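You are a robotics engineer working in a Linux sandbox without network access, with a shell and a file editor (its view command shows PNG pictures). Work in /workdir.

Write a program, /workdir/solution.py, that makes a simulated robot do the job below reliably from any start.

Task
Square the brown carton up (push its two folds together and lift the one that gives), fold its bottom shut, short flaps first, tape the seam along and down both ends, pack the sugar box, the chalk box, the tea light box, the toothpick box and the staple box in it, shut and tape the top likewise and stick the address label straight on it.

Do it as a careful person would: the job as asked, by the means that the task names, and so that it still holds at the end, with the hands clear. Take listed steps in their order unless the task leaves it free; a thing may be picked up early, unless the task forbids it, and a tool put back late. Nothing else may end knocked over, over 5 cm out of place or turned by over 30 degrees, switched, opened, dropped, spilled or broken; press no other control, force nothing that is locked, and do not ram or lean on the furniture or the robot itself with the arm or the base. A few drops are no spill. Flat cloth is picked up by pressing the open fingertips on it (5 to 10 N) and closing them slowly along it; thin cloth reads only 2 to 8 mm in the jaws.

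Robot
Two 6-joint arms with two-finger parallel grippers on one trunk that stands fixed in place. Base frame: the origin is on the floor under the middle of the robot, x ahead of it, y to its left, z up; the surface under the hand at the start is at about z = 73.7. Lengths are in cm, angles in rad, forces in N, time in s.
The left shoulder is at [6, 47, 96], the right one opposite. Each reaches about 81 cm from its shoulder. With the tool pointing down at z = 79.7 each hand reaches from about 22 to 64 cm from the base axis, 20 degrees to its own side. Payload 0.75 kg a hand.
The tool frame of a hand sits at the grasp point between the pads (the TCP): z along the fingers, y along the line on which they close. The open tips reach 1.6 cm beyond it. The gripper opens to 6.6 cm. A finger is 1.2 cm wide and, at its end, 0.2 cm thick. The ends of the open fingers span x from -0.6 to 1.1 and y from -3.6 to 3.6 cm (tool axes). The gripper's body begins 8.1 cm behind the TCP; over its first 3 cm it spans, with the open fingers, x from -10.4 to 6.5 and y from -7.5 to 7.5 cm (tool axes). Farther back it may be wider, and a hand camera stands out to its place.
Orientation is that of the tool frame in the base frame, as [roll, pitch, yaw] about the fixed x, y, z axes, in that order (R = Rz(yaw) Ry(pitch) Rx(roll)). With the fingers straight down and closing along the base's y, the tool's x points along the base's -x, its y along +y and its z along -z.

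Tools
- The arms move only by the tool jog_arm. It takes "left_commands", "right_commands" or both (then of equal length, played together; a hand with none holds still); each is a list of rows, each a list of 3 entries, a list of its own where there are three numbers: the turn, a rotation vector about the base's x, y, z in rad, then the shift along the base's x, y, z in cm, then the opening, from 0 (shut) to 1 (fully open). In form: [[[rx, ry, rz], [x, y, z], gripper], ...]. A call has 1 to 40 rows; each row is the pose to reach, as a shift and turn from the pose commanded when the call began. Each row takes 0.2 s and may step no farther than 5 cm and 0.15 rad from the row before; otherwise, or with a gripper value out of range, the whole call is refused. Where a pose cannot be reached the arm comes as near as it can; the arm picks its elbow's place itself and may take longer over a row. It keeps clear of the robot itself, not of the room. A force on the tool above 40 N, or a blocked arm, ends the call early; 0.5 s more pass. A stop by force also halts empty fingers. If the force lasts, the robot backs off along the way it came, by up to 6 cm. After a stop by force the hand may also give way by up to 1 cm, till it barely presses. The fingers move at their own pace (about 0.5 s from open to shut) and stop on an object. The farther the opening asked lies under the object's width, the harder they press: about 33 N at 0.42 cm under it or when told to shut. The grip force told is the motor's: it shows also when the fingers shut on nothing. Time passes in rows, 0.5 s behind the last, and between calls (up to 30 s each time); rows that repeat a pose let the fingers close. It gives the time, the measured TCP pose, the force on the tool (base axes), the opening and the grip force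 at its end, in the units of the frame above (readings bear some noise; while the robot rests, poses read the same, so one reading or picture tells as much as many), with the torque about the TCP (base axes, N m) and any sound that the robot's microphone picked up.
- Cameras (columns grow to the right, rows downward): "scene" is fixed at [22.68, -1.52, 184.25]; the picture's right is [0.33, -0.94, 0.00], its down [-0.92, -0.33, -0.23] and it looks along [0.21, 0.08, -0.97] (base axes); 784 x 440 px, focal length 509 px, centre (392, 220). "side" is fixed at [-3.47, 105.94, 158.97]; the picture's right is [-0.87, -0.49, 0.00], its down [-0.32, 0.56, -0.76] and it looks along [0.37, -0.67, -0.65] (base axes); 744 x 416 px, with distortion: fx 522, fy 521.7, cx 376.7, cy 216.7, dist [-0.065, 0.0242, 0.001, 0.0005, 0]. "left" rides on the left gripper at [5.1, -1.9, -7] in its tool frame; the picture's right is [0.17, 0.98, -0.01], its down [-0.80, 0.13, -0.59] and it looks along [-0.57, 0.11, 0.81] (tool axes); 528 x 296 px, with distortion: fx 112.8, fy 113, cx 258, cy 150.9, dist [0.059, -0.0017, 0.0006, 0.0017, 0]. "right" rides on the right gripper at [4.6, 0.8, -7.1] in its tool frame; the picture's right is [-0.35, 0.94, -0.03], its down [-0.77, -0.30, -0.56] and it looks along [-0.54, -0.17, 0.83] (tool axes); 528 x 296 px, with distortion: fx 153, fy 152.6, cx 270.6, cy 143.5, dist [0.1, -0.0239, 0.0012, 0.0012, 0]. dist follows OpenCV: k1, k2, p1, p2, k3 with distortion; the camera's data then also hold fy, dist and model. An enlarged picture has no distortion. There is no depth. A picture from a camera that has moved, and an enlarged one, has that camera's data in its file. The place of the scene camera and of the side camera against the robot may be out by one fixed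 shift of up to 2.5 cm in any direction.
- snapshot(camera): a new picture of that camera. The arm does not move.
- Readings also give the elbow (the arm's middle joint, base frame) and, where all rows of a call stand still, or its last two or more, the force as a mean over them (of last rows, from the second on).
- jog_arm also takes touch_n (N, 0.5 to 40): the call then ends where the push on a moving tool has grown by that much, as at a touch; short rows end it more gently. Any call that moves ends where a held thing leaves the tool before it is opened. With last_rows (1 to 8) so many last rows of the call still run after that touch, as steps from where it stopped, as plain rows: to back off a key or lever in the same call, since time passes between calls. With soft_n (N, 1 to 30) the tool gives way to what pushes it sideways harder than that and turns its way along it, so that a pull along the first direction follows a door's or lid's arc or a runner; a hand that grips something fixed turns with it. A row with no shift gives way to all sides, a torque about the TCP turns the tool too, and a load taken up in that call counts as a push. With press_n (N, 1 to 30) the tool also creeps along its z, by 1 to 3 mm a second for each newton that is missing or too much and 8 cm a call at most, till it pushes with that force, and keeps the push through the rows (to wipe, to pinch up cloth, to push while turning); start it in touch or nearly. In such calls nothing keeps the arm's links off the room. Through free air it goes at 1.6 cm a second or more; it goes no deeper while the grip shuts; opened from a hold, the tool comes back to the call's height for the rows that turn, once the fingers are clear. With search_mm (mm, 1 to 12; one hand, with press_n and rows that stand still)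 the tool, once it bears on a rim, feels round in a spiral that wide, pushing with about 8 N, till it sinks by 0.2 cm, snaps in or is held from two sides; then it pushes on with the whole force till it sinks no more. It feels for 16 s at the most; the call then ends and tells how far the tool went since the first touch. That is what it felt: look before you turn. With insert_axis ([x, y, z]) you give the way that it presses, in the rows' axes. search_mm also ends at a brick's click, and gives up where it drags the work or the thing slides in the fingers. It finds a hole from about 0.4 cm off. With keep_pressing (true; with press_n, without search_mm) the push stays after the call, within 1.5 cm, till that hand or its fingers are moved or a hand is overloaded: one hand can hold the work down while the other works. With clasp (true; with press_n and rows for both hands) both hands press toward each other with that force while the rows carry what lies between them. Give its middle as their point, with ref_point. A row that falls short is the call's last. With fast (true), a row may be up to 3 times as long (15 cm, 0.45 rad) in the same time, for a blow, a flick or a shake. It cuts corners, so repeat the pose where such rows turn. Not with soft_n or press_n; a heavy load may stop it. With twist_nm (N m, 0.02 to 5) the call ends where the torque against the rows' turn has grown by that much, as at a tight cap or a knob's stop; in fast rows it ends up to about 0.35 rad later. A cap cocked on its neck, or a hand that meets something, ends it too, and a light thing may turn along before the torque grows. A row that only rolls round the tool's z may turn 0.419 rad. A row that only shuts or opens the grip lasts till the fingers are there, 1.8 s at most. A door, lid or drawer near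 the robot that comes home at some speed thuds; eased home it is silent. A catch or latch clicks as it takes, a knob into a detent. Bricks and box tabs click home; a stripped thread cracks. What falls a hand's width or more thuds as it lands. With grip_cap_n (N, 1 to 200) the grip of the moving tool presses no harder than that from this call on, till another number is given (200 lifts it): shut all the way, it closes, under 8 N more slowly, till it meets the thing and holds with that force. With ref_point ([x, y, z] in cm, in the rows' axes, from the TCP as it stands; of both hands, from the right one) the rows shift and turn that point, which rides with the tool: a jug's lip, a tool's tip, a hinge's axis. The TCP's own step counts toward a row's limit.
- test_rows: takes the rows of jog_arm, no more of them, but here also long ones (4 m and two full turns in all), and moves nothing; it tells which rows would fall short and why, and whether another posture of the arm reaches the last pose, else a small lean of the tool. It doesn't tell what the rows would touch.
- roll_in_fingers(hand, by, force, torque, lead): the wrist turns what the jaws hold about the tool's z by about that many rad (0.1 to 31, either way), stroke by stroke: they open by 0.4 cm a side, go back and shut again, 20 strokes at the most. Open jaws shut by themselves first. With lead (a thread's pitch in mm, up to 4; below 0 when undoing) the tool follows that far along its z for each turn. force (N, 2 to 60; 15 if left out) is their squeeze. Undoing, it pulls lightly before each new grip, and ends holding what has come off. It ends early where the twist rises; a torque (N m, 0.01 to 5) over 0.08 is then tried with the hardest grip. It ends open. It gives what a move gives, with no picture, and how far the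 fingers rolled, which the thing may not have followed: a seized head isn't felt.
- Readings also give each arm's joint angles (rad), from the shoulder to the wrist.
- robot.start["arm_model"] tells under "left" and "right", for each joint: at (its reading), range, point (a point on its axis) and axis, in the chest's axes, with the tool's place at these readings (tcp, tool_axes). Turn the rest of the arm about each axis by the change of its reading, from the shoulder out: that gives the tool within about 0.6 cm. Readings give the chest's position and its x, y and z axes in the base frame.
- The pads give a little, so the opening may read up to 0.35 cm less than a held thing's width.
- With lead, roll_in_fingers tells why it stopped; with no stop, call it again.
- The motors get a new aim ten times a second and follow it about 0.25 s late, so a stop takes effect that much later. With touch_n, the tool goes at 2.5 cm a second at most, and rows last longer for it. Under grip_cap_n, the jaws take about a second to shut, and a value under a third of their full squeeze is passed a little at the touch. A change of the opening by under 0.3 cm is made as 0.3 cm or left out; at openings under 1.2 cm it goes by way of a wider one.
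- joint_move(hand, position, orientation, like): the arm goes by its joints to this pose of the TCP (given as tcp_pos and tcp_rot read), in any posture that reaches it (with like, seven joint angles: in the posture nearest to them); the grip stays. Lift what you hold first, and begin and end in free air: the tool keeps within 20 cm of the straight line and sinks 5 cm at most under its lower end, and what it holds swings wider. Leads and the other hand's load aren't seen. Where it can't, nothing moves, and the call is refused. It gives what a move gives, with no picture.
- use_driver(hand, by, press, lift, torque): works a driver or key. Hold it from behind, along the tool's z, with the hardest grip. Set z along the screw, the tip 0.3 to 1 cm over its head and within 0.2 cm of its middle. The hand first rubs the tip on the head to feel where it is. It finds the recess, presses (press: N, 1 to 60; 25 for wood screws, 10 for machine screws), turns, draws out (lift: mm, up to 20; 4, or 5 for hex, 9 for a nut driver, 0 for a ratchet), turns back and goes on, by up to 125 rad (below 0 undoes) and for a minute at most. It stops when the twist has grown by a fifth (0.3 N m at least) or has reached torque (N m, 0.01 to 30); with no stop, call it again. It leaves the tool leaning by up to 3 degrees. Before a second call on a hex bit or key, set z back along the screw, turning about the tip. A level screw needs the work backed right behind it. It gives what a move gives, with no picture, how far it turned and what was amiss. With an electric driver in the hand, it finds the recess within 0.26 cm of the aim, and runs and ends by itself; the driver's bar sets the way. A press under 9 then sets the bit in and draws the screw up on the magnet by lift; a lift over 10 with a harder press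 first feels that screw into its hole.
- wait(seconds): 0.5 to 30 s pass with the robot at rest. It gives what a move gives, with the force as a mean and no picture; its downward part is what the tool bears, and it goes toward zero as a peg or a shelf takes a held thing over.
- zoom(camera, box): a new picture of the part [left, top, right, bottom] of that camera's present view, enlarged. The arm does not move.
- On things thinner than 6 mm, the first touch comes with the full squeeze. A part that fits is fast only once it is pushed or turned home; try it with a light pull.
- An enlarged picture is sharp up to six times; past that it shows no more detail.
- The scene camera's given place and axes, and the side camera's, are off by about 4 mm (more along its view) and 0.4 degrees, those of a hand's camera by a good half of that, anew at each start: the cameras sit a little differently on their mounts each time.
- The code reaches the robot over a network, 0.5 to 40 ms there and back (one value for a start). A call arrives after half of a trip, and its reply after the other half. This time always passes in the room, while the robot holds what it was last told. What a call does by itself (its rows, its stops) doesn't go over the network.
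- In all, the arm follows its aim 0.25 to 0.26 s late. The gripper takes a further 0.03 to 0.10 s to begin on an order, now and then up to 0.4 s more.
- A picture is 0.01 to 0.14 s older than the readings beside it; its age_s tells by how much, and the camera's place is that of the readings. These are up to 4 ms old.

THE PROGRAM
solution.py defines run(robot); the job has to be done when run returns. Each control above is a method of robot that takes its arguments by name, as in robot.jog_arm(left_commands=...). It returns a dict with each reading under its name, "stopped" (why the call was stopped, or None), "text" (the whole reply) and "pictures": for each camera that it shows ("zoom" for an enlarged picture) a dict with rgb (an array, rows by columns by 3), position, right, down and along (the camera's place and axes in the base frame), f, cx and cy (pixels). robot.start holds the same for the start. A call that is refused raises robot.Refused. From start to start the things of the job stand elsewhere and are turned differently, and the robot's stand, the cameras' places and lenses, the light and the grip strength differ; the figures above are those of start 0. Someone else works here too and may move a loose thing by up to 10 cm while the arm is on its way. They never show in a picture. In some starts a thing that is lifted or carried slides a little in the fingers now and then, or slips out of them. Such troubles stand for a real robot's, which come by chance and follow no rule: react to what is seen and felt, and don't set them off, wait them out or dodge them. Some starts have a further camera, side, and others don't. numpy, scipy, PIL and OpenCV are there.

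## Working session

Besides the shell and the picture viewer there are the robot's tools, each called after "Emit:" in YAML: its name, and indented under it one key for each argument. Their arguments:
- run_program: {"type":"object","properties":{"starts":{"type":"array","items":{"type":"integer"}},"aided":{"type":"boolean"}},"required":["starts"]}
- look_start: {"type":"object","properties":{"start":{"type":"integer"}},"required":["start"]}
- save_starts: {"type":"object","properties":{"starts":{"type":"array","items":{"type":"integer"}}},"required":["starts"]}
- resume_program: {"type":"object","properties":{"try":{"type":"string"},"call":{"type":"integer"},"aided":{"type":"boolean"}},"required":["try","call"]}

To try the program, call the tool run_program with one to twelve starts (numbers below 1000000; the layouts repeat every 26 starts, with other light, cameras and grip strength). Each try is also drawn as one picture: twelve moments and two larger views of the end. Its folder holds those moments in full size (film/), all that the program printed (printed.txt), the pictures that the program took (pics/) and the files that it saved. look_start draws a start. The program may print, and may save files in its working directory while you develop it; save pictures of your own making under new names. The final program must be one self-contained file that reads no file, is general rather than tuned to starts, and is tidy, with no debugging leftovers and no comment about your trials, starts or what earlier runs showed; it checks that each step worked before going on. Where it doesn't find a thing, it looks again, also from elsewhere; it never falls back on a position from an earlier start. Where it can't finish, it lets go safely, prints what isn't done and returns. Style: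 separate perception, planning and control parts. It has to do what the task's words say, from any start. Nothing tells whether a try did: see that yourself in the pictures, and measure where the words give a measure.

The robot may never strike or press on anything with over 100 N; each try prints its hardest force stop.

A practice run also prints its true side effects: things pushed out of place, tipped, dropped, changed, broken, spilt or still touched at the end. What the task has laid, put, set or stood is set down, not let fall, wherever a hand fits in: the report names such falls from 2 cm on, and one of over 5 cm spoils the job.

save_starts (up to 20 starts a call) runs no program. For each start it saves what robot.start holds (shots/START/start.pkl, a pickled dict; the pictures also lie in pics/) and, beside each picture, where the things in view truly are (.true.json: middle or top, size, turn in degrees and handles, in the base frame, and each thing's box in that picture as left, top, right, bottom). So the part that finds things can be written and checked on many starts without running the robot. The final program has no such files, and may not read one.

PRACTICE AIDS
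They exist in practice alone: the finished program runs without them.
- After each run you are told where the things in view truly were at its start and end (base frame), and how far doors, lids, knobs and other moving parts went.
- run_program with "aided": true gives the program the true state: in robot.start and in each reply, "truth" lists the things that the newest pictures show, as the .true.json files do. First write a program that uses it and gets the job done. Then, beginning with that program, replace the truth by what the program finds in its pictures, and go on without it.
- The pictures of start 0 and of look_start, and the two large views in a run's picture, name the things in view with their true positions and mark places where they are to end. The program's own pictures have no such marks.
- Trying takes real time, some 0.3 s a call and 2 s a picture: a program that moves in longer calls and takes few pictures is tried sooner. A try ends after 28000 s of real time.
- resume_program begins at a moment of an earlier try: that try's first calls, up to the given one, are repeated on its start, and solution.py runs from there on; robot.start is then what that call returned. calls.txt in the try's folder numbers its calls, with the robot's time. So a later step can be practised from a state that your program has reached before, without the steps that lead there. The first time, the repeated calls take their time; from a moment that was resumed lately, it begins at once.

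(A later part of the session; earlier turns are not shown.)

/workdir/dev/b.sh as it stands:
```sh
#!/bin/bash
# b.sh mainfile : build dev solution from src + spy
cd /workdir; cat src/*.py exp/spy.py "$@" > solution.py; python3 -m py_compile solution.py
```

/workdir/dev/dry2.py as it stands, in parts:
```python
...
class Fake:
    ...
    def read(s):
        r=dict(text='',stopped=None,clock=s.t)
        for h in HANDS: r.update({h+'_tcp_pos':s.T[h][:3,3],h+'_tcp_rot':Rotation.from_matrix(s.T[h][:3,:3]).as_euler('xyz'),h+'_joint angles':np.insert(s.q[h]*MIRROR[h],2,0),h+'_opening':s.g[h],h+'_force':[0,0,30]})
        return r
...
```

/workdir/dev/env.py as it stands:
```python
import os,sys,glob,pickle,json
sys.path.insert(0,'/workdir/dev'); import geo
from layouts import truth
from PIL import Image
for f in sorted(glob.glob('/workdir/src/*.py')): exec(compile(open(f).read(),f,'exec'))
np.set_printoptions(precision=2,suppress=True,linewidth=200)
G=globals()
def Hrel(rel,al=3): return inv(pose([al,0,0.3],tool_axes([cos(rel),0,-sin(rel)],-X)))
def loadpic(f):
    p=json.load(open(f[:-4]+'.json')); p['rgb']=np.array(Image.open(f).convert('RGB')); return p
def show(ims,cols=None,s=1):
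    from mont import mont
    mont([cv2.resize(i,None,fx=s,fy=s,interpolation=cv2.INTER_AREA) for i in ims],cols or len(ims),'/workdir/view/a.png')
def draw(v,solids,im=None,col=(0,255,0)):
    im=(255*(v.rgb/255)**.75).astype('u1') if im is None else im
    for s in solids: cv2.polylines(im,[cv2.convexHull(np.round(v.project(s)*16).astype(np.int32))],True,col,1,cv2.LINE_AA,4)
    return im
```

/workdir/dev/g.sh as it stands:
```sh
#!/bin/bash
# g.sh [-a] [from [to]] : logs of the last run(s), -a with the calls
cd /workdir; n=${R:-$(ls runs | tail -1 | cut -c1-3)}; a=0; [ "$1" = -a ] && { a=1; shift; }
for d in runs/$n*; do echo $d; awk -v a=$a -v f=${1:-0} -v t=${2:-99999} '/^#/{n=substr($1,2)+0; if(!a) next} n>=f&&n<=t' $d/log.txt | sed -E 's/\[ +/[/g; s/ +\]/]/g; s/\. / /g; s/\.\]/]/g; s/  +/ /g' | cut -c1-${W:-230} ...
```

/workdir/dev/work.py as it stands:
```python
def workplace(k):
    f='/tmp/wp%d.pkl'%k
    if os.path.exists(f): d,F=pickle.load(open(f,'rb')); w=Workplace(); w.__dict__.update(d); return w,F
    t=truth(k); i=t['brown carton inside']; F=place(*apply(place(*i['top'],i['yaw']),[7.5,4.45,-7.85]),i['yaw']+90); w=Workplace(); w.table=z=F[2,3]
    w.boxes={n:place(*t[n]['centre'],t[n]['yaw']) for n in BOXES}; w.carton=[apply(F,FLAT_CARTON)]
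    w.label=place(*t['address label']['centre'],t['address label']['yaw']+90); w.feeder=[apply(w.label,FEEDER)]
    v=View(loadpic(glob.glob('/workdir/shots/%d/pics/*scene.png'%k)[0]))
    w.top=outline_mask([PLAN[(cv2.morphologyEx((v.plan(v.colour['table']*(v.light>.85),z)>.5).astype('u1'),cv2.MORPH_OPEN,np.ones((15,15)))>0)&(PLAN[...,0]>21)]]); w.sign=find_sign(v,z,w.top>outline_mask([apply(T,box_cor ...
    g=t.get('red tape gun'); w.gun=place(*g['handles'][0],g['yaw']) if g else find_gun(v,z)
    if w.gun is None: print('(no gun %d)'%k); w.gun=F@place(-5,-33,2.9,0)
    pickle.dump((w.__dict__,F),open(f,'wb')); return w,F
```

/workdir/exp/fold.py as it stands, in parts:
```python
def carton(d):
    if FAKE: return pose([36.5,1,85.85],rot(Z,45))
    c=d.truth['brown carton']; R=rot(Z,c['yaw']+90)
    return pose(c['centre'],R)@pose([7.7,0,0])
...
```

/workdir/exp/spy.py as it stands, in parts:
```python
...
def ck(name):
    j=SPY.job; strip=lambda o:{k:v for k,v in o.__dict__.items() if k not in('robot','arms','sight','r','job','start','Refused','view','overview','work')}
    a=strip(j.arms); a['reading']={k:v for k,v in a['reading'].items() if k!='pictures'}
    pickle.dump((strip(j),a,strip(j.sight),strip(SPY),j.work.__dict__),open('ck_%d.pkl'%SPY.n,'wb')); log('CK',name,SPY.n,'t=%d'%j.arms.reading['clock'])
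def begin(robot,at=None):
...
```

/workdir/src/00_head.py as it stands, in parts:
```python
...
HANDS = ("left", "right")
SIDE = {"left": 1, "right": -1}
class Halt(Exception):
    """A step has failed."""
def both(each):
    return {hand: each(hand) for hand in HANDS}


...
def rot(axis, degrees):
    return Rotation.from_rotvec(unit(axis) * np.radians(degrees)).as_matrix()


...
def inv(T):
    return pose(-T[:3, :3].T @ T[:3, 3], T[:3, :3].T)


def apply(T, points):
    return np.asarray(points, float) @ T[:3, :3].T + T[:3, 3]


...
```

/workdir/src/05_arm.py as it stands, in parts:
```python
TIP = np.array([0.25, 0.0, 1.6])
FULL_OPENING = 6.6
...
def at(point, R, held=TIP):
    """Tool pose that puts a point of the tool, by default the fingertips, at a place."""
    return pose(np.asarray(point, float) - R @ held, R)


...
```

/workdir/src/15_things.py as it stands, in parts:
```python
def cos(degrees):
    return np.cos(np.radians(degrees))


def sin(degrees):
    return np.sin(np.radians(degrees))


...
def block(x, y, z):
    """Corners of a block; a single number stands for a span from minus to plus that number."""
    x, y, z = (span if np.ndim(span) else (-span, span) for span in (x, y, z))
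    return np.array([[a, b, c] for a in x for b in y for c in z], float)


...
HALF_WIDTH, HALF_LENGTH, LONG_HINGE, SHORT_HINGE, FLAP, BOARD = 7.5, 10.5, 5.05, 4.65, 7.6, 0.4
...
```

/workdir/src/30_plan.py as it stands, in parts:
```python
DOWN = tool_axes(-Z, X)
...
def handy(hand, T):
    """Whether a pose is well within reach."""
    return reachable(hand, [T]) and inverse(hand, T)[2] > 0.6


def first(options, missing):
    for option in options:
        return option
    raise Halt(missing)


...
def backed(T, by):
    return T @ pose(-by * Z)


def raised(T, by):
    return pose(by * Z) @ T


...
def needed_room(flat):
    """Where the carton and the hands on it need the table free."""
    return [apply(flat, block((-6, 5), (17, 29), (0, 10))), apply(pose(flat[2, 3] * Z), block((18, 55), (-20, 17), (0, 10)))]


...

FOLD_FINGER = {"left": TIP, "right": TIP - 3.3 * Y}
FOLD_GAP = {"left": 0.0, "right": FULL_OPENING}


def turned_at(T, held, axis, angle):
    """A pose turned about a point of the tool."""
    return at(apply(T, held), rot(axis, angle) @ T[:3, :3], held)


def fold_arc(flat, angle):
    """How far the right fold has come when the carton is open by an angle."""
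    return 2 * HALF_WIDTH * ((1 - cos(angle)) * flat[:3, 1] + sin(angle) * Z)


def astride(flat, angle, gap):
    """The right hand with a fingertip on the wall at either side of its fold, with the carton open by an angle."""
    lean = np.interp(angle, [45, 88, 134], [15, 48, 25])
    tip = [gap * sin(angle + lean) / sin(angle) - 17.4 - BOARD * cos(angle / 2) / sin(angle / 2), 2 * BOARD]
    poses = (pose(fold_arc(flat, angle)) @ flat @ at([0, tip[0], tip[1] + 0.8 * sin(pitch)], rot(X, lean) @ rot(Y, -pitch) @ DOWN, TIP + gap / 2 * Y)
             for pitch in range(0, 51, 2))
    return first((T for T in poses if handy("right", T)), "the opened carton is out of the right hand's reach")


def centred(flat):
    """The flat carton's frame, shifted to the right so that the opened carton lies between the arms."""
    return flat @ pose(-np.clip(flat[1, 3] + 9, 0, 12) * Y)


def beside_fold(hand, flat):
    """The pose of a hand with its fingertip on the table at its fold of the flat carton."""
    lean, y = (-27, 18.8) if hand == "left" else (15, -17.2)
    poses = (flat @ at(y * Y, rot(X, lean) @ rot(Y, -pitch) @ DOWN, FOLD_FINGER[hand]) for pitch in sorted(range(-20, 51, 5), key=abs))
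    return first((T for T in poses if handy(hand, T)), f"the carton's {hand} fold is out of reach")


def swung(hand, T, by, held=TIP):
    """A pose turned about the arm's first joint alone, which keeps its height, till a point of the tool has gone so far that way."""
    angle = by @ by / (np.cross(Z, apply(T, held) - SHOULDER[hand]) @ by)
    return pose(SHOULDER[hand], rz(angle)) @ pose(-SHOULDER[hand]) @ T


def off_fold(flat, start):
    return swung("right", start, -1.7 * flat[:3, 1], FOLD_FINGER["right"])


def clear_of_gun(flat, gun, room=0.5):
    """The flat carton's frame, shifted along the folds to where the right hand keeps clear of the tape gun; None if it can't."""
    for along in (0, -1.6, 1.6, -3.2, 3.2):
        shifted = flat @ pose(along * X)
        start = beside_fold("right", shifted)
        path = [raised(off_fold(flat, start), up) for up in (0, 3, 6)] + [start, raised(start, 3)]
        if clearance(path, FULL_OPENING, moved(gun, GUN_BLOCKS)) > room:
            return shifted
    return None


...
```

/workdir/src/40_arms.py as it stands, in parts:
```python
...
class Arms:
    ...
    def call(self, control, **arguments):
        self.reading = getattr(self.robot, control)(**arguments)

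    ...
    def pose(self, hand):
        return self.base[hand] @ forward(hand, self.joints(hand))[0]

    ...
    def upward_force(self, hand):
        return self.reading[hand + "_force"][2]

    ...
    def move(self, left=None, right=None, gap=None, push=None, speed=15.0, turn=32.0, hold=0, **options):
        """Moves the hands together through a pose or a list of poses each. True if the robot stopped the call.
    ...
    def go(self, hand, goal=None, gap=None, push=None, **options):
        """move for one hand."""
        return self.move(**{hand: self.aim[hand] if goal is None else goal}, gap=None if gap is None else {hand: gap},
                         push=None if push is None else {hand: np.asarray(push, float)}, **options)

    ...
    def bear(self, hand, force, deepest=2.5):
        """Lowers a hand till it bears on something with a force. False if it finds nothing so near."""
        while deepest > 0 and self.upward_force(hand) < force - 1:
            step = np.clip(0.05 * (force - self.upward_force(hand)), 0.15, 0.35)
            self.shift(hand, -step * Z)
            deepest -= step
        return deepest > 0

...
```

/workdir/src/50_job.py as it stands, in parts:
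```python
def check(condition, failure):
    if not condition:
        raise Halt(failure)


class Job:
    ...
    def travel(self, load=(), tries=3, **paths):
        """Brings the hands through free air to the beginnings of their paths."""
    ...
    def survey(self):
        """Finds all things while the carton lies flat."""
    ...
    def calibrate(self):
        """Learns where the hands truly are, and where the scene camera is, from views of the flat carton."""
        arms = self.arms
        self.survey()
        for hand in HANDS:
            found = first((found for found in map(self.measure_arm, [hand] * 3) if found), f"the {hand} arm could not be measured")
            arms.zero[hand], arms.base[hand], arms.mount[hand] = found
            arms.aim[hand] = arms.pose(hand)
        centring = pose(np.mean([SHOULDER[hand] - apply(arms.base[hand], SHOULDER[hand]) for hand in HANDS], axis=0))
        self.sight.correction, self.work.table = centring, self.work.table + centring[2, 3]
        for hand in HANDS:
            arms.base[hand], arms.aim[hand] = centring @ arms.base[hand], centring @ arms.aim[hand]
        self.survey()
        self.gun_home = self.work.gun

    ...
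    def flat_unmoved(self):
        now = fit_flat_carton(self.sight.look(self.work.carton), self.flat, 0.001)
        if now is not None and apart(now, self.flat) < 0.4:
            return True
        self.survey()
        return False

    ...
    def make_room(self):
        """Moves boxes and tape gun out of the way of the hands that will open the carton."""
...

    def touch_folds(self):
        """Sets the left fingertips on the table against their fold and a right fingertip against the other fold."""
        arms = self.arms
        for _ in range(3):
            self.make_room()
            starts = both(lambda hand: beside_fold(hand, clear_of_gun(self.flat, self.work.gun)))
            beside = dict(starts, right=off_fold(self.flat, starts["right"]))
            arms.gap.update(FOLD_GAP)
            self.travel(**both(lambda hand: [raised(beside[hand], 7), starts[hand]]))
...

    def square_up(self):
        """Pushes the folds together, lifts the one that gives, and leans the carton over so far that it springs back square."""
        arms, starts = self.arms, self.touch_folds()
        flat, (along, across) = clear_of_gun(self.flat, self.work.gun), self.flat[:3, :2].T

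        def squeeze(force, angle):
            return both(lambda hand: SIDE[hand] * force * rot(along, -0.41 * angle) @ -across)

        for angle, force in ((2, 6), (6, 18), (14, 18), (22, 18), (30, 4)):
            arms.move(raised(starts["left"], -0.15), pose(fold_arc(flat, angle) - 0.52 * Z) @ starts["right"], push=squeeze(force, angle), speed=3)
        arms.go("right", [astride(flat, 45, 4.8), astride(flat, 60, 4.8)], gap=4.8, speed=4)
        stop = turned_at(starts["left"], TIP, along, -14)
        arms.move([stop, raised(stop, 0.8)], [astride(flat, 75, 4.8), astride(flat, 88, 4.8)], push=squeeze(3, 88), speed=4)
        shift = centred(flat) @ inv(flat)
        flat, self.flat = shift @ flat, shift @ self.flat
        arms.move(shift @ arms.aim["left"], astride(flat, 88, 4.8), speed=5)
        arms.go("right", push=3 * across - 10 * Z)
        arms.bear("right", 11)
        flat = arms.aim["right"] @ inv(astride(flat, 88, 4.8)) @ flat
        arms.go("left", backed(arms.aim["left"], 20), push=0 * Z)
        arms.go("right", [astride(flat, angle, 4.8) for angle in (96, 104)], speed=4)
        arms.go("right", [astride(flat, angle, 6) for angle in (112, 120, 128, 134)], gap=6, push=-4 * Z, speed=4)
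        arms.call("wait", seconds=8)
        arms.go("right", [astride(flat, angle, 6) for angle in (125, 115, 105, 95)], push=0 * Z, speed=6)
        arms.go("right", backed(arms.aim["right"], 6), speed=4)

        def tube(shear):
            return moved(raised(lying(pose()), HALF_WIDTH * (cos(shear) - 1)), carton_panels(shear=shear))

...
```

```bash
cd /workdir && dev/g.sh -a 112 128 | cut -c1-190; dev/g.sh 129
```

```text
runs/081_start18
#112 l [48.6 25.6 73.9] e [0 -0.2 0.2] F [7 16 0] o 0.0 r [41.5 -4.9 81.2] e [0.1 0.1 0.4] F [-4 -16 1] o 6.6 | lw25 C[46.5 15.3 74.3] -106 1
#113 l [48.6 25.7 73.9] e [0 -0.2 0.2] F [4 4 0] o 0.0 r [41.9 -4.3 82.9] e [0.2 -0.2 0.2] F [-1 -3 -2] o 6.6 | lw31 C[46.5 15.2 74.3] -105 1
#114 r [43.6 0.4 88.4] e [1.1 -0.5 1.7] F [4 -3 10] o 4.8 | lw62 C[46.9 15.6 74.3] -104 1
#115 l [48.7 26.1 74.8] e [0.2 0.2 0.1] F [6 0 -5] o 0.0 r [45.1 6.4 91] e [1.2 0.1 3] F [1 -3 16] o 4.6 | lw92 C[46.9 15.6 74.8] -105 4
#116 l [46.7 15.5 74.6] e [1.1 1.4 -0] F [-4 9 2] o 0.0 r [42 -4.9 91.1] e [1 0.5 3.1] F [2 -1 14] o 4.6 | lw88 C[44.4 5.1 74.7] -107 3
#117 r [42 -4.9 91.1] e [0.9 0.5 3.1] F [-2 -5 25] o 4.5 | lw88 C[44.4 5 74.7] -107 3
#118 l [49.3 27.1 90] e [0.5 0.2 0.2] F [0 0 -3] o 0.0 | lw85 C[44.3 5.1 74.1] -106 0
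#119 r [43 -1.3 90.7] e [1.1 0.6 2.9] F [-2 -3 19] o 4.6 | lw99 C[44.5 4.9 74.1] -108 0
#120 r [44.1 4.2 86.4] e [0.7 0.1 2] F [-6 -9 16] o 5.9 | lw135 C[42.7 1.5 74.1] -105 0
#121 | lw135 C[42.7 1.6 74.1] -105 0
#123 r [41.6 -3.3 88.4] e [0 0.3 0.8] F [5 4 2] o 5.9 | lw127 C[40.8 -3.9 74.1] -104 0
#124 r [40.6 -7.7 91.8] e [0 -0.1 -0.1] F [4 3 -3] o 6.0 | lw105 C[40.7 -3.9 74.6] -103 3
#125 l [9.9 76 106.1] e [-0.1 0 0.1] F [0 2 0] o 0.0 r [10 -76 106] e [0 -0 0] F [0 -1 -3] o 6.0 | C[49.5 -9.3 74.1] -112 0
 fit#126 [9.1 -12.6] -8 [-5] | 
 fit#128 [9.1 -12.6] -8 [-5] | 
CK square 128 t=246
runs/081_start18
 fit#140 [-0.2 0.3] -0 [0 -1 0 2 8] err 0.2 0.0 0 | lw90
CK stood 140 t=278
 fit#150 [-0.2 0.2] 0 [-3 -3 -7 0 -9] err 0.3 0.3 -0 | lb78 lw88 rb80
CK short 150 t=302
 fit#174 [-0.1 -0.2] -2 [-1 -1 0 2 0] err 0.1 0.4 0 | 
CK long 174 t=372
```

```bash
cd /workdir
python3 - <<'E'
p='src/30_plan.py'; s=open(p).read()
s=s.replace('''    lean = np.interp(angle, [45, 88, 134], [15, 48, 25])
    tip = [gap * sin(angle + lean) / sin(angle) - 17.4 - BOARD * cos(angle / 2) / sin(angle / 2), 2 * BOARD]
    poses = (pose(fold_arc(flat, angle)) @ flat @ at([0, tip[0], tip[1] + 0.8 * sin(pitch)], rot(X, lean) @ rot(Y, -pitch) @ DOWN, TIP + gap / 2 * Y)
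             for pitch in range(0, 51, 2))
''','''    lean = np.interp(angle, [16, 60, 88, 134], [33, 45, 48, 25])
    wedge = max(angle, 90 - lean)
    tip = [0, gap * sin(wedge + lean) / sin(wedge) - 17.8, 2 * BOARD]
    poses = (pose(fold_arc(flat, angle)) @ flat @ at(tip, rot(X, lean) @ rot(Y, -pitch) @ DOWN, TIP + gap / 2 * Y) for pitch in range(0, 51, 2))
''')
open(p,'w').write(s)
p='src/50_job.py'; s=open(p).read()
a=s.index('        for angle, force in ((2, 6)'); b=s.index('        def tube(shear)')
s=s[:a]+'''        for angle, force in ((2, 6), (6, 18), (14, 18), (22, 18), (30, 4), (48, 4), (66, 3)):
            stop = turned_at(raised(starts["left"], -0.15), TIP, along, np.interp(angle, [30, 66], [0, -14]))
            arms.move(stop, pose(fold_arc(flat, angle) - 0.52 * Z) @ starts["right"], push=squeeze(force, angle), speed=3)
        arms.call("wait", seconds=3)
        arms.move(raised(stop, 0.3), pose(fold_arc(flat, 40)) @ starts["right"], push=squeeze(0, 0), speed=5)
        arms.go("right", [pose(fold_arc(flat, 22) - 2 * across) @ starts["right"], pose(-3 * across) @ astride(flat, 16), astride(flat, 16)],
                gap=ASTRIDE_GAP, speed=5)
        arms.move(right=[astride(flat, angle) for angle in (30, 45, 60, 75, 88)], push=squeeze(3, 88), speed=4)
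        shift = centred(flat) @ inv(flat)
        flat, self.flat = shift @ flat, shift @ self.flat
        arms.move([raised(stop, 1), shift @ raised(stop, 1)], [arms.aim["right"], astride(flat, 88)], speed=5)
        arms.go("right", push=3 * across - 8 * Z)
        arms.bear("right", 11)
        flat = arms.aim["right"] @ inv(astride(flat, 88)) @ flat
        arms.go("left", backed(arms.aim["left"], 20), push=0 * Z)
        arms.go("right", [astride(flat, angle) for angle in range(94, 135, 8)], push=2 * across - 4 * Z, speed=4)
        arms.call("wait", seconds=8)
        arms.go("right", [astride(flat, angle) for angle in (125, 115, 105, 95)], push=0 * Z, speed=6)
        arms.go("right", backed(arms.aim["right"], 6), speed=4)

'''+s[b:]
open(p,'w').write(s)
p='src/30_plan.py'; s=open(p).read()
s=s.replace('def astride(flat, angle, gap):','def astride(flat, angle):').replace('[0, gap * sin(wedge','[0, ASTRIDE_GAP * sin(wedge').replace('TIP + gap / 2 * Y) for pitch','TIP + ASTRIDE_GAP / 2 * Y) for pitch')
s=s.replace('''FOLD_GAP = {"left": 0.0, "right": FULL_OPENING}''','''FOLD_GAP, ASTRIDE_GAP = {"left": 0.0, "right": FULL_OPENING}, 5.6''')
open(p,'w').write(s)
E
cat > exp/m3.py <<'E'
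def main(robot):
    j=begin(robot,('079',98)); A=j.arms
    j.square_up(); ck('square')
E
python3 dev/dry2.py 'j.square_up()' 18 10 3| cut -c1-250; dev/b.sh exp/m3.py
```

```text
18 44 calls 114s
FAIL [('square_up', 224), ('move', 111), ('play', 116), ('<genexpr>', 116), ('commands', 70), ('solve', 48)] Halt: the right hand cannot reach [52. -3. 90.]
10 28 calls 51s
3 34 calls 102s
```

Emit:
resume_program:
  try: "079_start18"
  call: 98
  aided: true

```text
start 18: the program ran to its end; ended at 244 s after 34 calls; force stops 0; side effects: branch carton right is still touched; picture: runs/082_start18/film.png
truly, at the start (base frame, cm): brown carton middle [46.1, 15.1, 74.1], turned -104.0 degrees; sugar box middle [58.1, 31.8, 75.7], turned 43.0 degrees; brown carton inside top [41.8, 16.2, 81.8], turned -104.0 degrees; chalk box middle [65.6, 15.1, 75.0], turned 61.0 degrees; tea light box middle [50.9, 48.5, 75.6], turned -110.0 degrees; toothpick box middle [45.1, 36.9, 75.6], turned 15.0 degrees; staple box middle [64.5, 41.4, 75.2], turned -37.0 degrees; address label middle [41.4, -36.5, 81.4], turned -104.0 degrees; brown carton back bottom flap middle [33.9, 2.7, 75.0], turned to 0.0 degrees (shut 90.0, open 0.0); brown carton back wall middle [42.5, 0.5, 75.0], turned to 178.0 degrees (shut 90.0, open 0.0); red tape gun middle [38.6, -18.1, 76.8], turned 13.0 degrees; brown carton front bottom flap middle [37.5, 17.2, 74.1], turned to 0.0 degrees (shut 90.0, open 0.0); brown carton back top flap middle [51.1, -1.6, 75.0], turned to 0.0 degrees (shut 90.0, open 0.0); brown carton left bottom flap middle [38.6, 20.1, 74.7], turned to 0.0 degrees (shut 90.0, open 0.0); brown carton left wall middle [46.9, 18.0, 74.7], turned to 2.0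 degrees (shut 90.0, open 0.0); brown carton front top flap middle [54.8, 12.9, 74.1], turned to 0.0 degrees (shut 90.0, open 0.0)
truly, at the end (base frame, cm): brown carton middle [47.0, 16.8, 75.6], turned -102.0 degrees; sugar box middle [57.5, 57.1, 75.7], turned -19.0 degrees; brown carton inside top [42.9, 18.8, 83.2], turned -102.0 degrees; chalk box middle [65.6, 15.1, 75.0], turned 61.0 degrees; tea light box middle [50.9, 48.5, 75.6], turned -110.0 degrees; toothpick box middle [41.3, 36.7, 75.6], turned 74.0 degrees; staple box middle [64.5, 41.4, 75.2], turned -37.0 degrees; address label middle [41.4, -36.5, 81.4], turned -104.0 degrees; brown carton right wall middle [43.7, 0.9, 82.0], turned to 30.5 degrees (shut 90.0, open 0.0); brown carton back wall middle [44.6, 5.5, 85.5], turned to 149.5 degrees (shut 90.0, open 0.0); brown carton right top flap middle [52.0, -0.9, 81.9], turned to -0.0 degrees (shut 90.0, open 0.0); brown carton right bottom flap middle [35.4, 2.6, 81.9], turned to 0.0 degrees (shut 90.0, open 0.0); brown carton back top flap middle [53.3, 3.7, 85.5], turned to 0.0 degrees (shut 90.0, open 0.0); brown carton back bottom flap middle [35.9, 7.3, 85.5], turned to 0.0 degrees (shut 90.0, open 0.0); brown carton front top flap middle [55.7, 15.0, 75.7], turned to 0.7 degrees (shut 90.0, open 0.0); brown carton left wall middle [48.0, 21.4, 79.2], turned to 30.5 degrees (shut 90.0, open 0.0)
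truly, parts that move: brown carton back bottom flap turns from 90 (shut) to 0 (open) degrees: 0 at the start, 0 to 0 on the way, 0 at the end; brown carton back wall turns from 90 (shut) to 0 (open) degrees: 178 at the start, 114.2 to 178 on the way, 149.5 at the end; brown carton front bottom flap turns from 90 (shut) to 0 (open) degrees: 0 at the start, 0 to 0.2 on the way, 0.2 at the end; brown carton back top flap turns from 90 (shut) to 0 (open) degrees: 0 at the start, 0 to 0 on the way, 0 at the end; brown carton left bottom flap turns from 90 (shut) to 0 (open) degrees: 0 at the start, 0 to 0 on the way, 0 at the end; brown carton left wall turns from 90 (shut) to 0 (open) degrees: 2 at the start, 2 to 65.8 on the way, 30.5 at the end; brown carton front top flap turns from 90 (shut) to 0 (open) degrees: 0 at the start, 0 to 0.7 on the way, 0.7 at the end; brown carton left top flap turns from 90 (shut) to 0 (open) degrees: 0 at the start, 0 to 0 on the way, 0 at the end
```

```bash
cd /workdir && dev/g.sh -a 114 140 | cut -c1-190
```

```text
runs/082_start18
#114 l [48.6 25.8 73.9] e [0.1 -0.1 0.2] F [-5 4 3] o 0.0 r [42.7 -1.3 86.4] e [0.1 -0 0.1] F [-5 -10 1] o 6.6 | lw48 C[46.5 15.4 74.2] -106 0
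#115 l [48.6 25.8 73.9] e [0.1 -0.1 0.2] F [-5 3 4] o 0.0 r [43.4 2.5 89] e [-0.1 -0.1 0.1] F [-5 -8 -1] o 6.6 | lw66 C[46.4 15.4 74.3] -107 0
#116 | lw66 C[46.4 15.4 74.3] -107 0
#117 l [48.6 26 73.9] e [0 0.1 -0] F [0 -1 -2] o 0.0 r [42.3 -2.8 85.2] e [0.1 -0.1 -0.1] F [6 6 -2] o 6.6 | lw24 C[46.4 15.5 74.1] -106 0
#118 r [41 -4.7 77.6] e [-0.2 0 0.2] F [-4 -4 2] o 5.6 | lw17 C[46.5 15.6 74.1] -106 0
#119 l [49.4 28.2 73.9] e [0.9 2.3 -0.1] F [2 11 0] o 0.0 r [45.9 5 87.9] e [1.9 -1.6 0.2] F [-9 -19 8] o 5.8 | lw43 C[48.2 17.8 76.4] -100 13
#120 l [48.6 25.2 73.9] e [2.9 10.9 -0.8] F [0 0 0] o 0.0 r [44.6 2.1 87.8] e [3.5 7.2 0.1] F [1 0 0] o 5.5 | lw36 C[47.3 15 77] -101 16
 !120 stopped in row 5 (right hand): the held thing left the tool; the commanded pose is now the
#121 | lw36 C[47.3 15 77] -101 16
#122 | lw35 C[47.3 15 76.9] -101 15
#123 r [44.3 2.1 87.6] e [-0.3 0.1 -0.1] F [1 0 2] o 5.5 | lw35 C[47.2 15.1 76.8] -102 15
#124 r [44.3 2 87] e [-0.3 0.1 -0.3] F [0 -2 2] o 5.5 | lw35 C[47.2 15.1 76.6] -102 14
#125 r [44.3 1.9 86.6] e [-0.3 -0.1 -0.4] F [0 -2 4] o 5.5 | lw35 C[47.2 15.2 76.4] -102 13
#126 r [44.4 1.8 86.2] e [-0.2 -0.1 -0.4] F [0 -3 3] o 5.5 | lw35 C[47.3 15.2 76.4] -102 12
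#127 r [44.5 1.8 85.9] e [-0.1 -0.1 -0.4] F [-1 -4 4] o 5.6 | lw34 C[47.3 15.3 76.2] -101 12
#128 r [44.6 1.6 85.5] e [-0 -0.3 -0.4] F [0 -4 4] o 5.6 | lw34 C[47.4 15.3 76.1] -101 11
#129 r [44.6 1.6 85] e [0 -0.4 -0.5] F [-1 -5 5] o 5.6 | lw34 C[47.4 15.3 75.9] -101 10
#130 r [44.7 1.5 84.9] e [0.1 -0.4 -0.3] F [-1 -5 4] o 5.6 | lw33 C[47.5 15.4 75.8] -101 10
#131 r [44.8 1.4 84.5] e [0.2 -0.5 -0.4] F [-1 -6 4] o 5.6 | lw33 C[47.5 15.4 75.7] -101 9
#132 l [51 37.7 89.6] e [-0.3 0.1 0.3] F [0 -1 -3] o 0.0 | lw30 C[47 16.8 75.6] -102 8
FAIL [('square_up', 1311), ('astride', 813), ('first', 676)] <run_path>.Halt: the opened carton is out of the right hand's reach
```

```bash
cd /workdir
python3 - <<'E'
p='src/30_plan.py'; s=open(p).read()
a=s.index('FOLD_FINGER = '); b=s.index('def swung')
s=s[:a]+'''FOLD_FINGER = {"left": TIP, "right": TIP - 3.3 * Y}
FOLD_GAP = {"left": 0.0, "right": FULL_OPENING}


def fold_arc(flat, angle):
    """How far the upper wall has come when the carton is open by an angle."""
    return 2 * HALF_WIDTH * ((1 - cos(angle)) * flat[:3, 1] + sin(angle) * Z)


def centring(flat):
    """The shift that brings the opened carton between the arms."""
    return -np.clip(flat[1, 3] + 7, 0, 12) * flat[:3, 1]


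def on_fold(hand, flat, start, angle):
    """The pose of a hand that began at start on its fold, with the carton opened by an angle."""
    late = np.clip((angle - 30) / 60, 0, 1)
    by = (min(2 * late, 0.5) - 0.15) * Z if hand == "left" else fold_arc(flat, angle) - 0.52 * Z
    turn = rot(flat[:3, 0], -SIDE[hand] * 16 * min(1, 1.5 * late))
    return at(apply(start, FOLD_FINGER[hand]) + by + late * centring(flat), turn @ start[:3, :3], FOLD_FINGER[hand])


def on_upper_wall(flat):
    """The left hand on the middle of the square carton's upper wall."""
    poses = (flat @ at([0, 8.3, 2 * (HALF_WIDTH + BOARD)], rot(X, -35) @ rot(Y, -pitch) @ DOWN) for pitch in range(0, 51, 5))
    return first((T for T in poses if handy("left", raised(T, 2))), "the opened carton is out of reach")


def beside_fold(hand, flat):
    """The pose of a hand with its fingertip on the table at its fold of the flat carton."""
    lean, y = (-27, 18.8) if hand == "left" else (15, -17.2)
    poses = (flat @ at(y * Y, rot(X, lean) @ rot(Y, -pitch) @ DOWN, FOLD_FINGER[hand]) for pitch in sorted(range(-20, 51, 5), key=abs))
    return first((T for T in poses if all(handy(hand, on_fold(hand, flat, T, angle)) for angle in (2, 45, 90))),
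                 f"the carton's {hand} fold is out of reach")


'''+s[b:]
open(p,'w').write(s)
p='src/50_job.py'; s=open(p).read()
a=s.index('    def square_up'); b=s.index('        def tube(shear)')
s=s[:a]+'''    def square_up(self):
        """Pushes the folds together, lifts the one that gives, and leans the carton over so far that it springs back square."""
        arms, starts = self.arms, self.touch_folds()
        along, across = self.flat[:3, :2].T
        for angle, force in ((2, 6), (6, 18), (14, 18), (22, 18), (30, 5), (50, 4), (70, 4), (90, 3)):
            arms.move(**both(lambda hand: on_fold(hand, self.flat, starts[hand], angle)), speed=3.5,
                      push=both(lambda hand: SIDE[hand] * force * rot(along, -0.41 * angle) @ -across))
        flat = self.flat = pose(centring(self.flat)) @ self.flat
        arms.go("right", push=3 * across - 8 * Z)
        arms.bear("right", 10)
        top = on_upper_wall(flat)
        arms.go("left", [backed(arms.aim["left"], 6), pose(14 * across + 2.5 * Z) @ top, raised(top, 2.5), raised(top, 0.3)], push=0 * Z)
        check(arms.bear("left", 11), "the carton did not open")
        arms.move(right=backed(arms.aim["right"], 6), push={"right": 0 * Z, "left": 2 * across - 4 * Z}, speed=6)
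        leaning = [pose(fold_arc(flat, angle) - fold_arc(flat, 90)) @ arms.aim["left"] for angle in range(89, 135, 9)]
        arms.go("left", leaning, push=-4 * Z, speed=5)
        arms.call("wait", seconds=8)
        arms.go("left", leaning[::-1] + [raised(leaning[0], 3)], push=0 * Z, speed=6)

'''+s[b:]
s=s.replace("centring = pose(np.mean(","middle = pose(np.mean(").replace("= centring, self.work.table + centring[2, 3]","= middle, self.work.table + middle[2, 3]").replace("centring @ arms.base[hand], centring @ arms.aim[hand]","middle @ arms.base[hand], middle @ arms.aim[hand]")
open(p,'w').write(s)
E
python3 dev/dry2.py 'j.square_up()' $(seq 0 25) 2>&1 | grep -v -E '^[0-9]+ [0-9]+ calls [0-9]+s$' | cut -c1-250|head; dev/b.sh exp/m3.py
```

```text
3 31 calls 88s square_up/l/jump=1
21 59 calls 150s set_box_aside/l/jump=1
```

Emit:
resume_program:
  try: "079_start18"
  call: 98
  aided: true

```text
start 18: the program ran to its end; ended at 235 s after 38 calls; force stops 0; side effects: none; picture: runs/083_start18/film.png
truly, at the start (base frame, cm): brown carton middle [46.1, 15.1, 74.1], turned -104.0 degrees; sugar box middle [58.1, 31.8, 75.7], turned 43.0 degrees; brown carton inside top [41.8, 16.2, 81.8], turned -104.0 degrees; chalk box middle [65.6, 15.1, 75.0], turned 61.0 degrees; tea light box middle [50.9, 48.5, 75.6], turned -110.0 degrees; toothpick box middle [45.1, 36.9, 75.6], turned 15.0 degrees; staple box middle [64.5, 41.4, 75.2], turned -37.0 degrees; address label middle [41.4, -36.5, 81.4], turned -104.0 degrees; brown carton back bottom flap middle [33.9, 2.7, 75.0], turned to 0.0 degrees (shut 90.0, open 0.0); brown carton back wall middle [42.5, 0.5, 75.0], turned to 178.0 degrees (shut 90.0, open 0.0); red tape gun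 middle [38.6, -18.1, 76.8], turned 13.0 degrees; brown carton front bottom flap middle [37.5, 17.2, 74.1], turned to 0.0 degrees (shut 90.0, open 0.0); brown carton back top flap middle [51.1, -1.6, 75.0], turned to 0.0 degrees (shut 90.0, open 0.0); brown carton left bottom flap middle [38.6, 20.1, 74.7], turned to 0.0 degrees (shut 90.0, open 0.0); brown carton left wall middle [46.9, 18.0, 74.7], turned to 2.0 degrees (shut 90.0, open 0.0); brown carton front top flap middle [54.8, 12.9, 74.1], turned to 0.0 degrees (shut 90.0, open 0.0)
truly, at the end (base frame, cm): brown carton middle [47.5, 11.8, 74.1], turned -102.0 degrees; sugar box middle [57.5, 57.1, 75.7], turned -19.0 degrees; brown carton inside top [43.2, 12.7, 81.8], turned -102.0 degrees; chalk box middle [65.6, 15.1, 75.0], turned 61.0 degrees; tea light box middle [50.9, 48.5, 75.6], turned -110.0 degrees; toothpick box middle [41.3, 36.7, 75.6], turned 74.0 degrees; staple box middle [64.5, 41.4, 75.2], turned -37.0 degrees; address label middle [41.4, -36.5, 81.4], turned -104.0 degrees; brown carton back wall middle [44.5, -2.9, 75.0], turned to 178.0 degrees (shut 90.0, open 0.0); brown carton back bottom flap middle [35.8, -1.1, 75.0], turned to 0.4 degrees (shut 90.0, open 0.0); brown carton back top flap middle [53.2, -4.7, 75.0], turned to 0.4 degrees (shut 90.0, open 0.0); brown carton left wall middle [48.2, 14.7, 74.7], turned to 2.0 degrees (shut 90.0, open 0.0); brown carton front bottom flap middle [38.8, 13.6, 74.1], turned to 0.1 degrees (shut 90.0, open 0.0); brown carton left bottom flap middle [39.8, 16.4, 74.7], turned to 0.3 degrees (shut 90.0, open 0.0); red tape gun middle [37.2, -23.2, 76.8], turned 11.0 degrees; brown carton front top flap middle [56.2, 9.9, 74.1], turned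 to 0.1 degrees (shut 90.0, open 0.0)
truly, parts that move: brown carton back bottom flap turns from 90 (shut) to 0 (open) degrees: 0 at the start, 0 to 0.4 on the way, 0.4 at the end; brown carton back wall turns from 90 (shut) to 0 (open) degrees: 178 at the start, 178 to 178 on the way, 178 at the end; brown carton front bottom flap turns from 90 (shut) to 0 (open) degrees: 0 at the start, 0 to 0.1 on the way, 0.1 at the end; brown carton back top flap turns from 90 (shut) to 0 (open) degrees: 0 at the start, 0 to 0.4 on the way, 0.4 at the end; brown carton left bottom flap turns from 90 (shut) to 0 (open) degrees: 0 at the start, 0 to 0.3 on the way, 0.3 at the end; brown carton left wall turns from 90 (shut) to 0 (open) degrees: 2 at the start, 2 to 2 on the way, 2 at the end; brown carton front top flap turns from 90 (shut) to 0 (open) degrees: 0 at the start, 0 to 0.1 on the way, 0.1 at the end; brown carton left top flap turns from 90 (shut) to 0 (open) degrees: 0 at the start, 0 to 0.3 on the way, 0.3 at the end
```

```bash
cd /workdir && dev/g.sh -a 114 140 | cut -c1-190
```

```text
runs/083_start18
#114 l [48.5 24.2 73.9] e [0.8 2.3 -0.3] F [-3 13 0] o 0.0 r [42.2 -6.1 86.7] e [0.8 -1.2 -0.3] F [4 -5 1] o 6.6 | lw2 C[46.5 14.4 77.3] -103 18
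#115 l [49 22.4 73.9] e [2.3 4.3 -0.3] F [-5 21 3] o 0.0 r [43.3 -7 90.1] e [1.8 -2.4 0.1] F [1 -12 7] o 6.6 | lw2 C[47.2 12.9 78.2] -102 23
#116 l [49.5 22.4 73.9] e [3.7 8.1 -0.4] F [1 -2 0] o 0.0 r [44 -7.1 90.8] e [2.3 -3.6 -0.1] F [2 1 1] o 6.6 | lw2 C[47.8 12.8 78.3] -102 24
 !116 stopped in row 4 (left hand): the arm was blocked (hand on something outside); the command
#117 | lw2 C[47.6 12.2 76.6] -102 14
#118 | lw2 C[47.5 11.8 74.1] -102 0
#119 r [43.5 -7 90.6] e [-0.3 0.2 -0.1] F [2 1 0] o 6.6 | lw2 C[47.5 11.8 74.1] -102 0
#120 r [43.1 -7 90] e [-0.7 0.1 -0.3] F [1 0 3] o 6.6 | lw2 C[47.5 11.8 74.1] -102 0
#121 r [43.1 -6.9 89.6] e [-0.6 0.2 -0.3] F [1 0 2] o 6.6 | lw2 C[47.5 11.8 74.1] -102 0
#122 r [43.2 -6.9 89.3] e [-0.6 0.3 -0.4] F [1 0 2] o 6.6 | lw2 C[47.5 11.8 74.1] -102 0
#123 r [43.2 -6.8 89] e [-0.6 0.3 -0.3] F [1 0 3] o 6.6 | lw2 C[47.5 11.8 74.1] -102 0
#124 r [43.2 -6.8 88.7] e [-0.5 0.3 -0.3] F [1 0 3] o 6.6 | lw2 C[47.5 11.8 74.1] -102 0
#125 r [43.2 -6.8 88.3] e [-0.6 0.3 -0.3] F [1 0 2] o 6.6 | lw2 C[47.5 11.8 74.1] -102 0
#126 r [43.2 -6.8 87.9] e [-0.5 0.3 -0.4] F [1 -1 2] o 6.6 | lw2 C[47.5 11.8 74.1] -102 0
#127 r [43.1 -6.9 87.6] e [-0.6 0.3 -0.3] F [1 0 2] o 6.6 | lw2 C[47.5 11.8 74.1] -102 0
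#128 l [43.4 4.1 90.1] e [-0.1 -0.1 -0] F [2 -2 2] o 0.0 | lw2 C[47.5 11.8 74.1] -102 0
#129 l [43.3 4.1 89.6] e [-0.1 -0.1 -0.1] F [-2 0 1] o 0.0 | lw2 C[47.5 11.8 74.1] -102 0
#130 l [43.2 4.2 89.2] e [-0.2 -0.1 -0.2] F [-2 2 1] o 0.0 | lw2 C[47.5 11.8 74.1] -102 0
#131 l [43.3 4.1 89] e [-0.1 -0.1 -0] F [0 1 2] o 0.0 | lw2 C[47.5 11.8 74.1] -102 0
#132 l [43.4 4.1 88.8] e [-0 -0.1 0.1] F [1 -1 2] o 0.0 | lw2 C[47.5 11.8 74.1] -102 0
#133 l [43.4 4.1 88.5] e [-0 -0.1 0.1] F [2 -2 2] o 0.0 | lw2 C[47.5 11.8 74.1] -102 0
#134 l [43.3 4.1 88.2] e [-0.1 -0.1 0.2] F [2 0 2] o 0.0 | lw2 C[47.5 11.8 74.1] -102 0
#135 l [43.3 4.2 87.9] e [-0.2 -0 0.2] F [2 -1 2] o 0.0 | lw2 C[47.5 11.8 74.1] -102 0
#136 l [43.3 4.1 87.4] e [-0.1 -0.1 0.1] F [1 0 2] o 0.0 | lw2 C[47.5 11.8 74.1] -102 0
FAIL [('square_up', 1301), ('check', 1080)] <run_path>.Halt: the carton did not open
```

```bash
cd /workdir && dev/g.sh -a 104 113 | cut -c1-190; R=082 dev/g.sh -a 104 112 | cut -c1-190
```

```text
runs/083_start18
#104 l [48.6 25.8 73.9] e [-0.2 -0.2 0.3] F [-8 2 7] o 0.0 r [43.5 -8.2 74.8] e [-0.3 0.1 0.4] F [-3 -2 8] o 6.6 | lw2 C[46.1 15.1 74.1] -104 0
#105 l [48.6 25.8 73.9] e [-0.2 -0.2 0.7] F [-15 5 15] o 0.0 | lw2 C[46.1 15.1 74.1] -104 0
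#106 l [48.6 25.9 73.9] e [-0.2 -0.2 0.2] F [3 0 2] o 0.0 r [43.3 -8.4 75.1] e [-0.4 -0 -0.2] F [3 3 -4] o 6.6 | lw2 C[46.1 15.1 74.1] -104 0
#107 r [43.5 -8.4 75.6] e [-0.3 -0.1 -0.1] F [3 2 -4] o 6.6 | lw2 C[46.1 15.1 74.1] -104 0
#108 r [40.9 -6 75.6] e [-0 -0.2 -0] F [-1 -2 -1] o 6.6 | lw2 C[46.3 15.5 74.1] -104 0
#109 l [48.5 25.7 73.9] e [-0.1 -0.2 0.2] F [4 4 1] o 0.0 r [40.9 -6.1 75.4] e [-0.3 -0.1 -0.2] F [4 1 -5] o 6.6 | lw2 C[46.2 15.4 74.1] -104 0
#110 l [48.5 25.6 73.9] e [-0.1 -0.3 0.2] F [7 15 0] o 0.0 r [40.5 -6 76.2] e [-0.7 -0 -0.4] F [0 -12 -4] o 6.6 | lw2 C[46.1 15.4 74.4] -105 1
#111 l [48.5 25.7 73.9] e [-0.1 -0.2 0.2] F [6 17 0] o 0.0 r [40.7 -5.8 78.2] e [-0.5 -0.2 -0.5] F [-4 -19 -3] o 6.6 | lw2 C[46.1 15.5 74.9] -105 5
#112 l [48.6 26 73.9] e [0 0.2 0.2] F [6 18 -2] o 0.0 r [41.1 -5.3 80.2] e [-0.2 -0.3 -0.5] F [-5 -18 -1] o 6.6 | lw2 C[46.4 15.9 75.5] -104 8
#113 l [48.9 26.6 73.9] e [0.3 0.7 0.2] F [8 6 -4] o 0.0 r [41.8 -4.6 82.2] e [0.2 -0.5 -0.4] F [-2 -7 -2] o 6.6 | lw2 C[46.7 16.4 76.1] -104 11
runs/082_start18
#104 l [48.5 25.9 73.8] e [-0.3 -0.1 0.2] F [-8 3 9] o 0.0 r [43.6 -8.3 74.7] e [-0.2 0 0.3] F [-4 -3 9] o 6.6 | lw2 C[46.1 15.1 74.1] -104 0
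#105 l [48.5 25.9 73.8] e [-0.3 -0.2 0.2] F [-8 2 8] o 0.0 r [43.6 -8.4 75.2] e [-0.1 -0 -0] F [5 4 -4] o 6.6 | lw2 C[46.1 15.1 74.1] -104 0
#106 r [43.5 -8.5 75.3] e [-0.2 -0.1 -0.2] F [4 3 -4] o 6.6 | lw2 C[46.1 15.1 74.1] -104 0
#107 r [43.6 -8.4 75.6] e [-0.2 -0.1 -0.1] F [5 4 -4] o 6.6 | lw2 C[46.1 15.1 74.1] -104 0
#108 r [41.2 -6 75.7] e [0.3 -0.2 -0] F [2 1 -1] o 6.6 | lw2 C[46.5 15.5 74.1] -106 0
#109 l [48.7 25.9 73.9] e [0.2 -0 0.2] F [6 4 3] o 0.0 r [41.2 -6 75.6] e [-0.2 0.1 -0.1] F [3 1 0] o 6.6 | lw2 C[46.6 15.5 74.1] -106 0
#110 l [48.6 25.7 73.9] e [0 -0.2 0.2] F [9 14 2] o 0.0 r [41 -6 76.5] e [-0.4 -0 -0.3] F [0 -10 -4] o 6.6 | lw5 C[46.4 15.3 74.1] -107 0
#111 l [48.6 25.7 73.9] e [0 -0.2 0.2] F [9 16 -1] o 0.0 r [41.4 -5.8 78.5] e [-0.1 -0.1 -0.3] F [-5 -19 -2] o 6.6 | lw13 C[46.5 15.3 74.1] -106 0
#112 l [48.6 25.7 73.9] e [0 -0.2 0.2] F [6 17 0] o 0.0 r [41.8 -5 81.1] e [0.2 -0 0.3] F [-3 -16 1] o 6.6 | lw24 C[46.6 15.3 74.1] -106 0
```

```bash
cd /workdir
python3 - <<'E'
p='src/30_plan.py'; s=open(p).read()
s=s.replace('''by = (min(2 * late, 0.5) - 0.15) * Z if''','''by = min(late, 0.25) * Z if''')
s=s.replace('''    lean, y = (-27, 18.8) if hand == "left" else (15, -17.2)
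    poses = (flat @ at(y * Y,''','''    lean = -27 if hand == "left" else 15
    poses = (flat @ at(SIDE[hand] * 17.3 * Y,''')
s=s.replace('''def off_fold(flat, start):
    return swung("right", start, -1.7 * flat[:3, 1], FOLD_FINGER["right"])''','''def off_fold(hand, flat, start):
    return swung(hand, start, SIDE[hand] * 1.6 * flat[:3, 1], FOLD_FINGER[hand])''').replace('off_fold(flat, start), up','off_fold("right", flat, start), up')
s=s.replace('block((-6, 5), (17, 29), (0, 10))','block((-6, 6), (17, 29.5), (0, 10))')
open(p,'w').write(s)
p='src/50_job.py'; s=open(p).read()
a=s.index('    def touch_folds'); b=s.index('        arms.go("right", push=3 * across - 8 * Z)')
s=s[:a]+'''    def fold_tip(self, hand):
        return apply(self.arms.pose(hand), FOLD_FINGER[hand])

    def touch_folds(self, heights):
        """Sets a fingertip of each hand against its fold, at a height over the table. Returns the hands' poses."""
        arms = self.arms
        for _ in range(3):
            self.make_room()
            starts = both(lambda hand: beside_fold(hand, clear_of_gun(self.flat, self.work.gun)))
            beside = both(lambda hand: off_fold(hand, self.flat, starts[hand]))
            arms.gap.update(FOLD_GAP)
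            self.travel(**both(lambda hand: [raised(beside[hand], 7), starts[hand], on_fold(hand, self.flat, starts[hand], 90)]))
            if self.flat_unmoved():
                break
        arms.move(**both(lambda hand: raised(beside[hand], 0.6)), speed=8, hold=1)
        table = {}
        for _ in range(8):
            if len(table) < 2:
                arms.move(**{hand: raised(arms.aim[hand], -0.35) for hand in HANDS if hand not in table})
                table = {hand: self.fold_tip(hand)[2] for hand in HANDS if arms.upward_force(hand) > 7} | table
        check(len(table) == 2, "the fingertips did not find the table")
        for _ in range(10):
            low = both(lambda hand: table[hand] + heights[hand] - self.fold_tip(hand)[2])
            if max(low.values()) > 0.06:
                arms.move(**{hand: raised(arms.aim[hand], max(0.12, low[hand])) for hand in HANDS if low[hand] > 0.06}, speed=2)
        arms.drag = both(lambda _: np.zeros(6))
        arms.move(**both(lambda hand: starts[hand] @ inv(beside[hand]) @ arms.aim[hand]), speed=2)
        return both(lambda hand: at(self.fold_tip(hand), starts[hand][:3, :3], FOLD_FINGER[hand]))

    def push_folds(self, starts, steps):
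        """Pushes the folds together; each step is an angle of the carton and a force. Returns how far apart they are."""
        along, across = self.flat[:3, :2].T
        for angle, force in steps:
            self.arms.move(**both(lambda hand: on_fold(hand, self.flat, starts[hand], angle)), speed=3.5,
                           push=both(lambda hand: -SIDE[hand] * force * rot(along, -0.41 * angle) @ across))
        return np.linalg.norm(self.fold_tip("left") - self.fold_tip("right"))

    def open_carton(self):
        """Pushes the folds together and lifts the right one till the walls stand square."""
        for height in (1.0, 1.15, 0.85, 1.0, 1.25, 0.75):
            starts = self.touch_folds({"left": 0.2, "right": height})
            width = self.push_folds(starts, [(2, 5)])
            if self.push_folds(starts, [(5, 22), (12, 20), (22, 16), (30, 6), (40, 5)]) < width - 1:
                self.push_folds(starts, [(55, 4), (72, 4), (90, 3)])
                self.flat = pose(centring(self.flat)) @ self.flat
                return
            self.push_folds(starts, [(30, 4), (15, 4), (2, 0)])
            self.arms.move(**both(lambda hand: backed(self.arms.aim[hand], 5)))
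            self.survey()
        raise Halt("the carton's folds did not give")

    def square_up(self):
        """Opens the carton and leans it over so far that it springs back square."""
        self.open_carton()
        arms, flat, across = self.arms, self.flat, self.flat[:3, 1]
'''+s[b:]
open(p,'w').write(s)
E
python3 dev/dry2.py 'j.square_up()' $(seq 0 25) 2>&1 | grep -v -E '^[0-9]+ [0-9]+ calls [0-9]+s$' | cut -c1-250|head; dev/b.sh exp/m3.py
```

```text
FAIL [('square_up', 236), ('open_carton', 232)] Halt: the carton's folds did not give
FAIL [('square_up', 236), ('open_carton', 232)] Halt: the carton's folds did not give
FAIL [('square_up', 236), ('open_carton', 232)] Halt: the carton's folds did not give
FAIL [('square_up', 236), ('open_carton', 232)] Halt: the carton's folds did not give
FAIL [('square_up', 236), ('open_carton', 232)] Halt: the carton's folds did not give
FAIL [('square_up', 236), ('open_carton', 232)] Halt: the carton's folds did not give
FAIL [('square_up', 236), ('open_carton', 232)] Halt: the carton's folds did not give
FAIL [('square_up', 236), ('open_carton', 232)] Halt: the carton's folds did not give
FAIL [('square_up', 236), ('open_carton', 232)] Halt: the carton's folds did not give
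FAIL [('square_up', 236), ('open_carton', 232)] Halt: the carton's folds did not give
```

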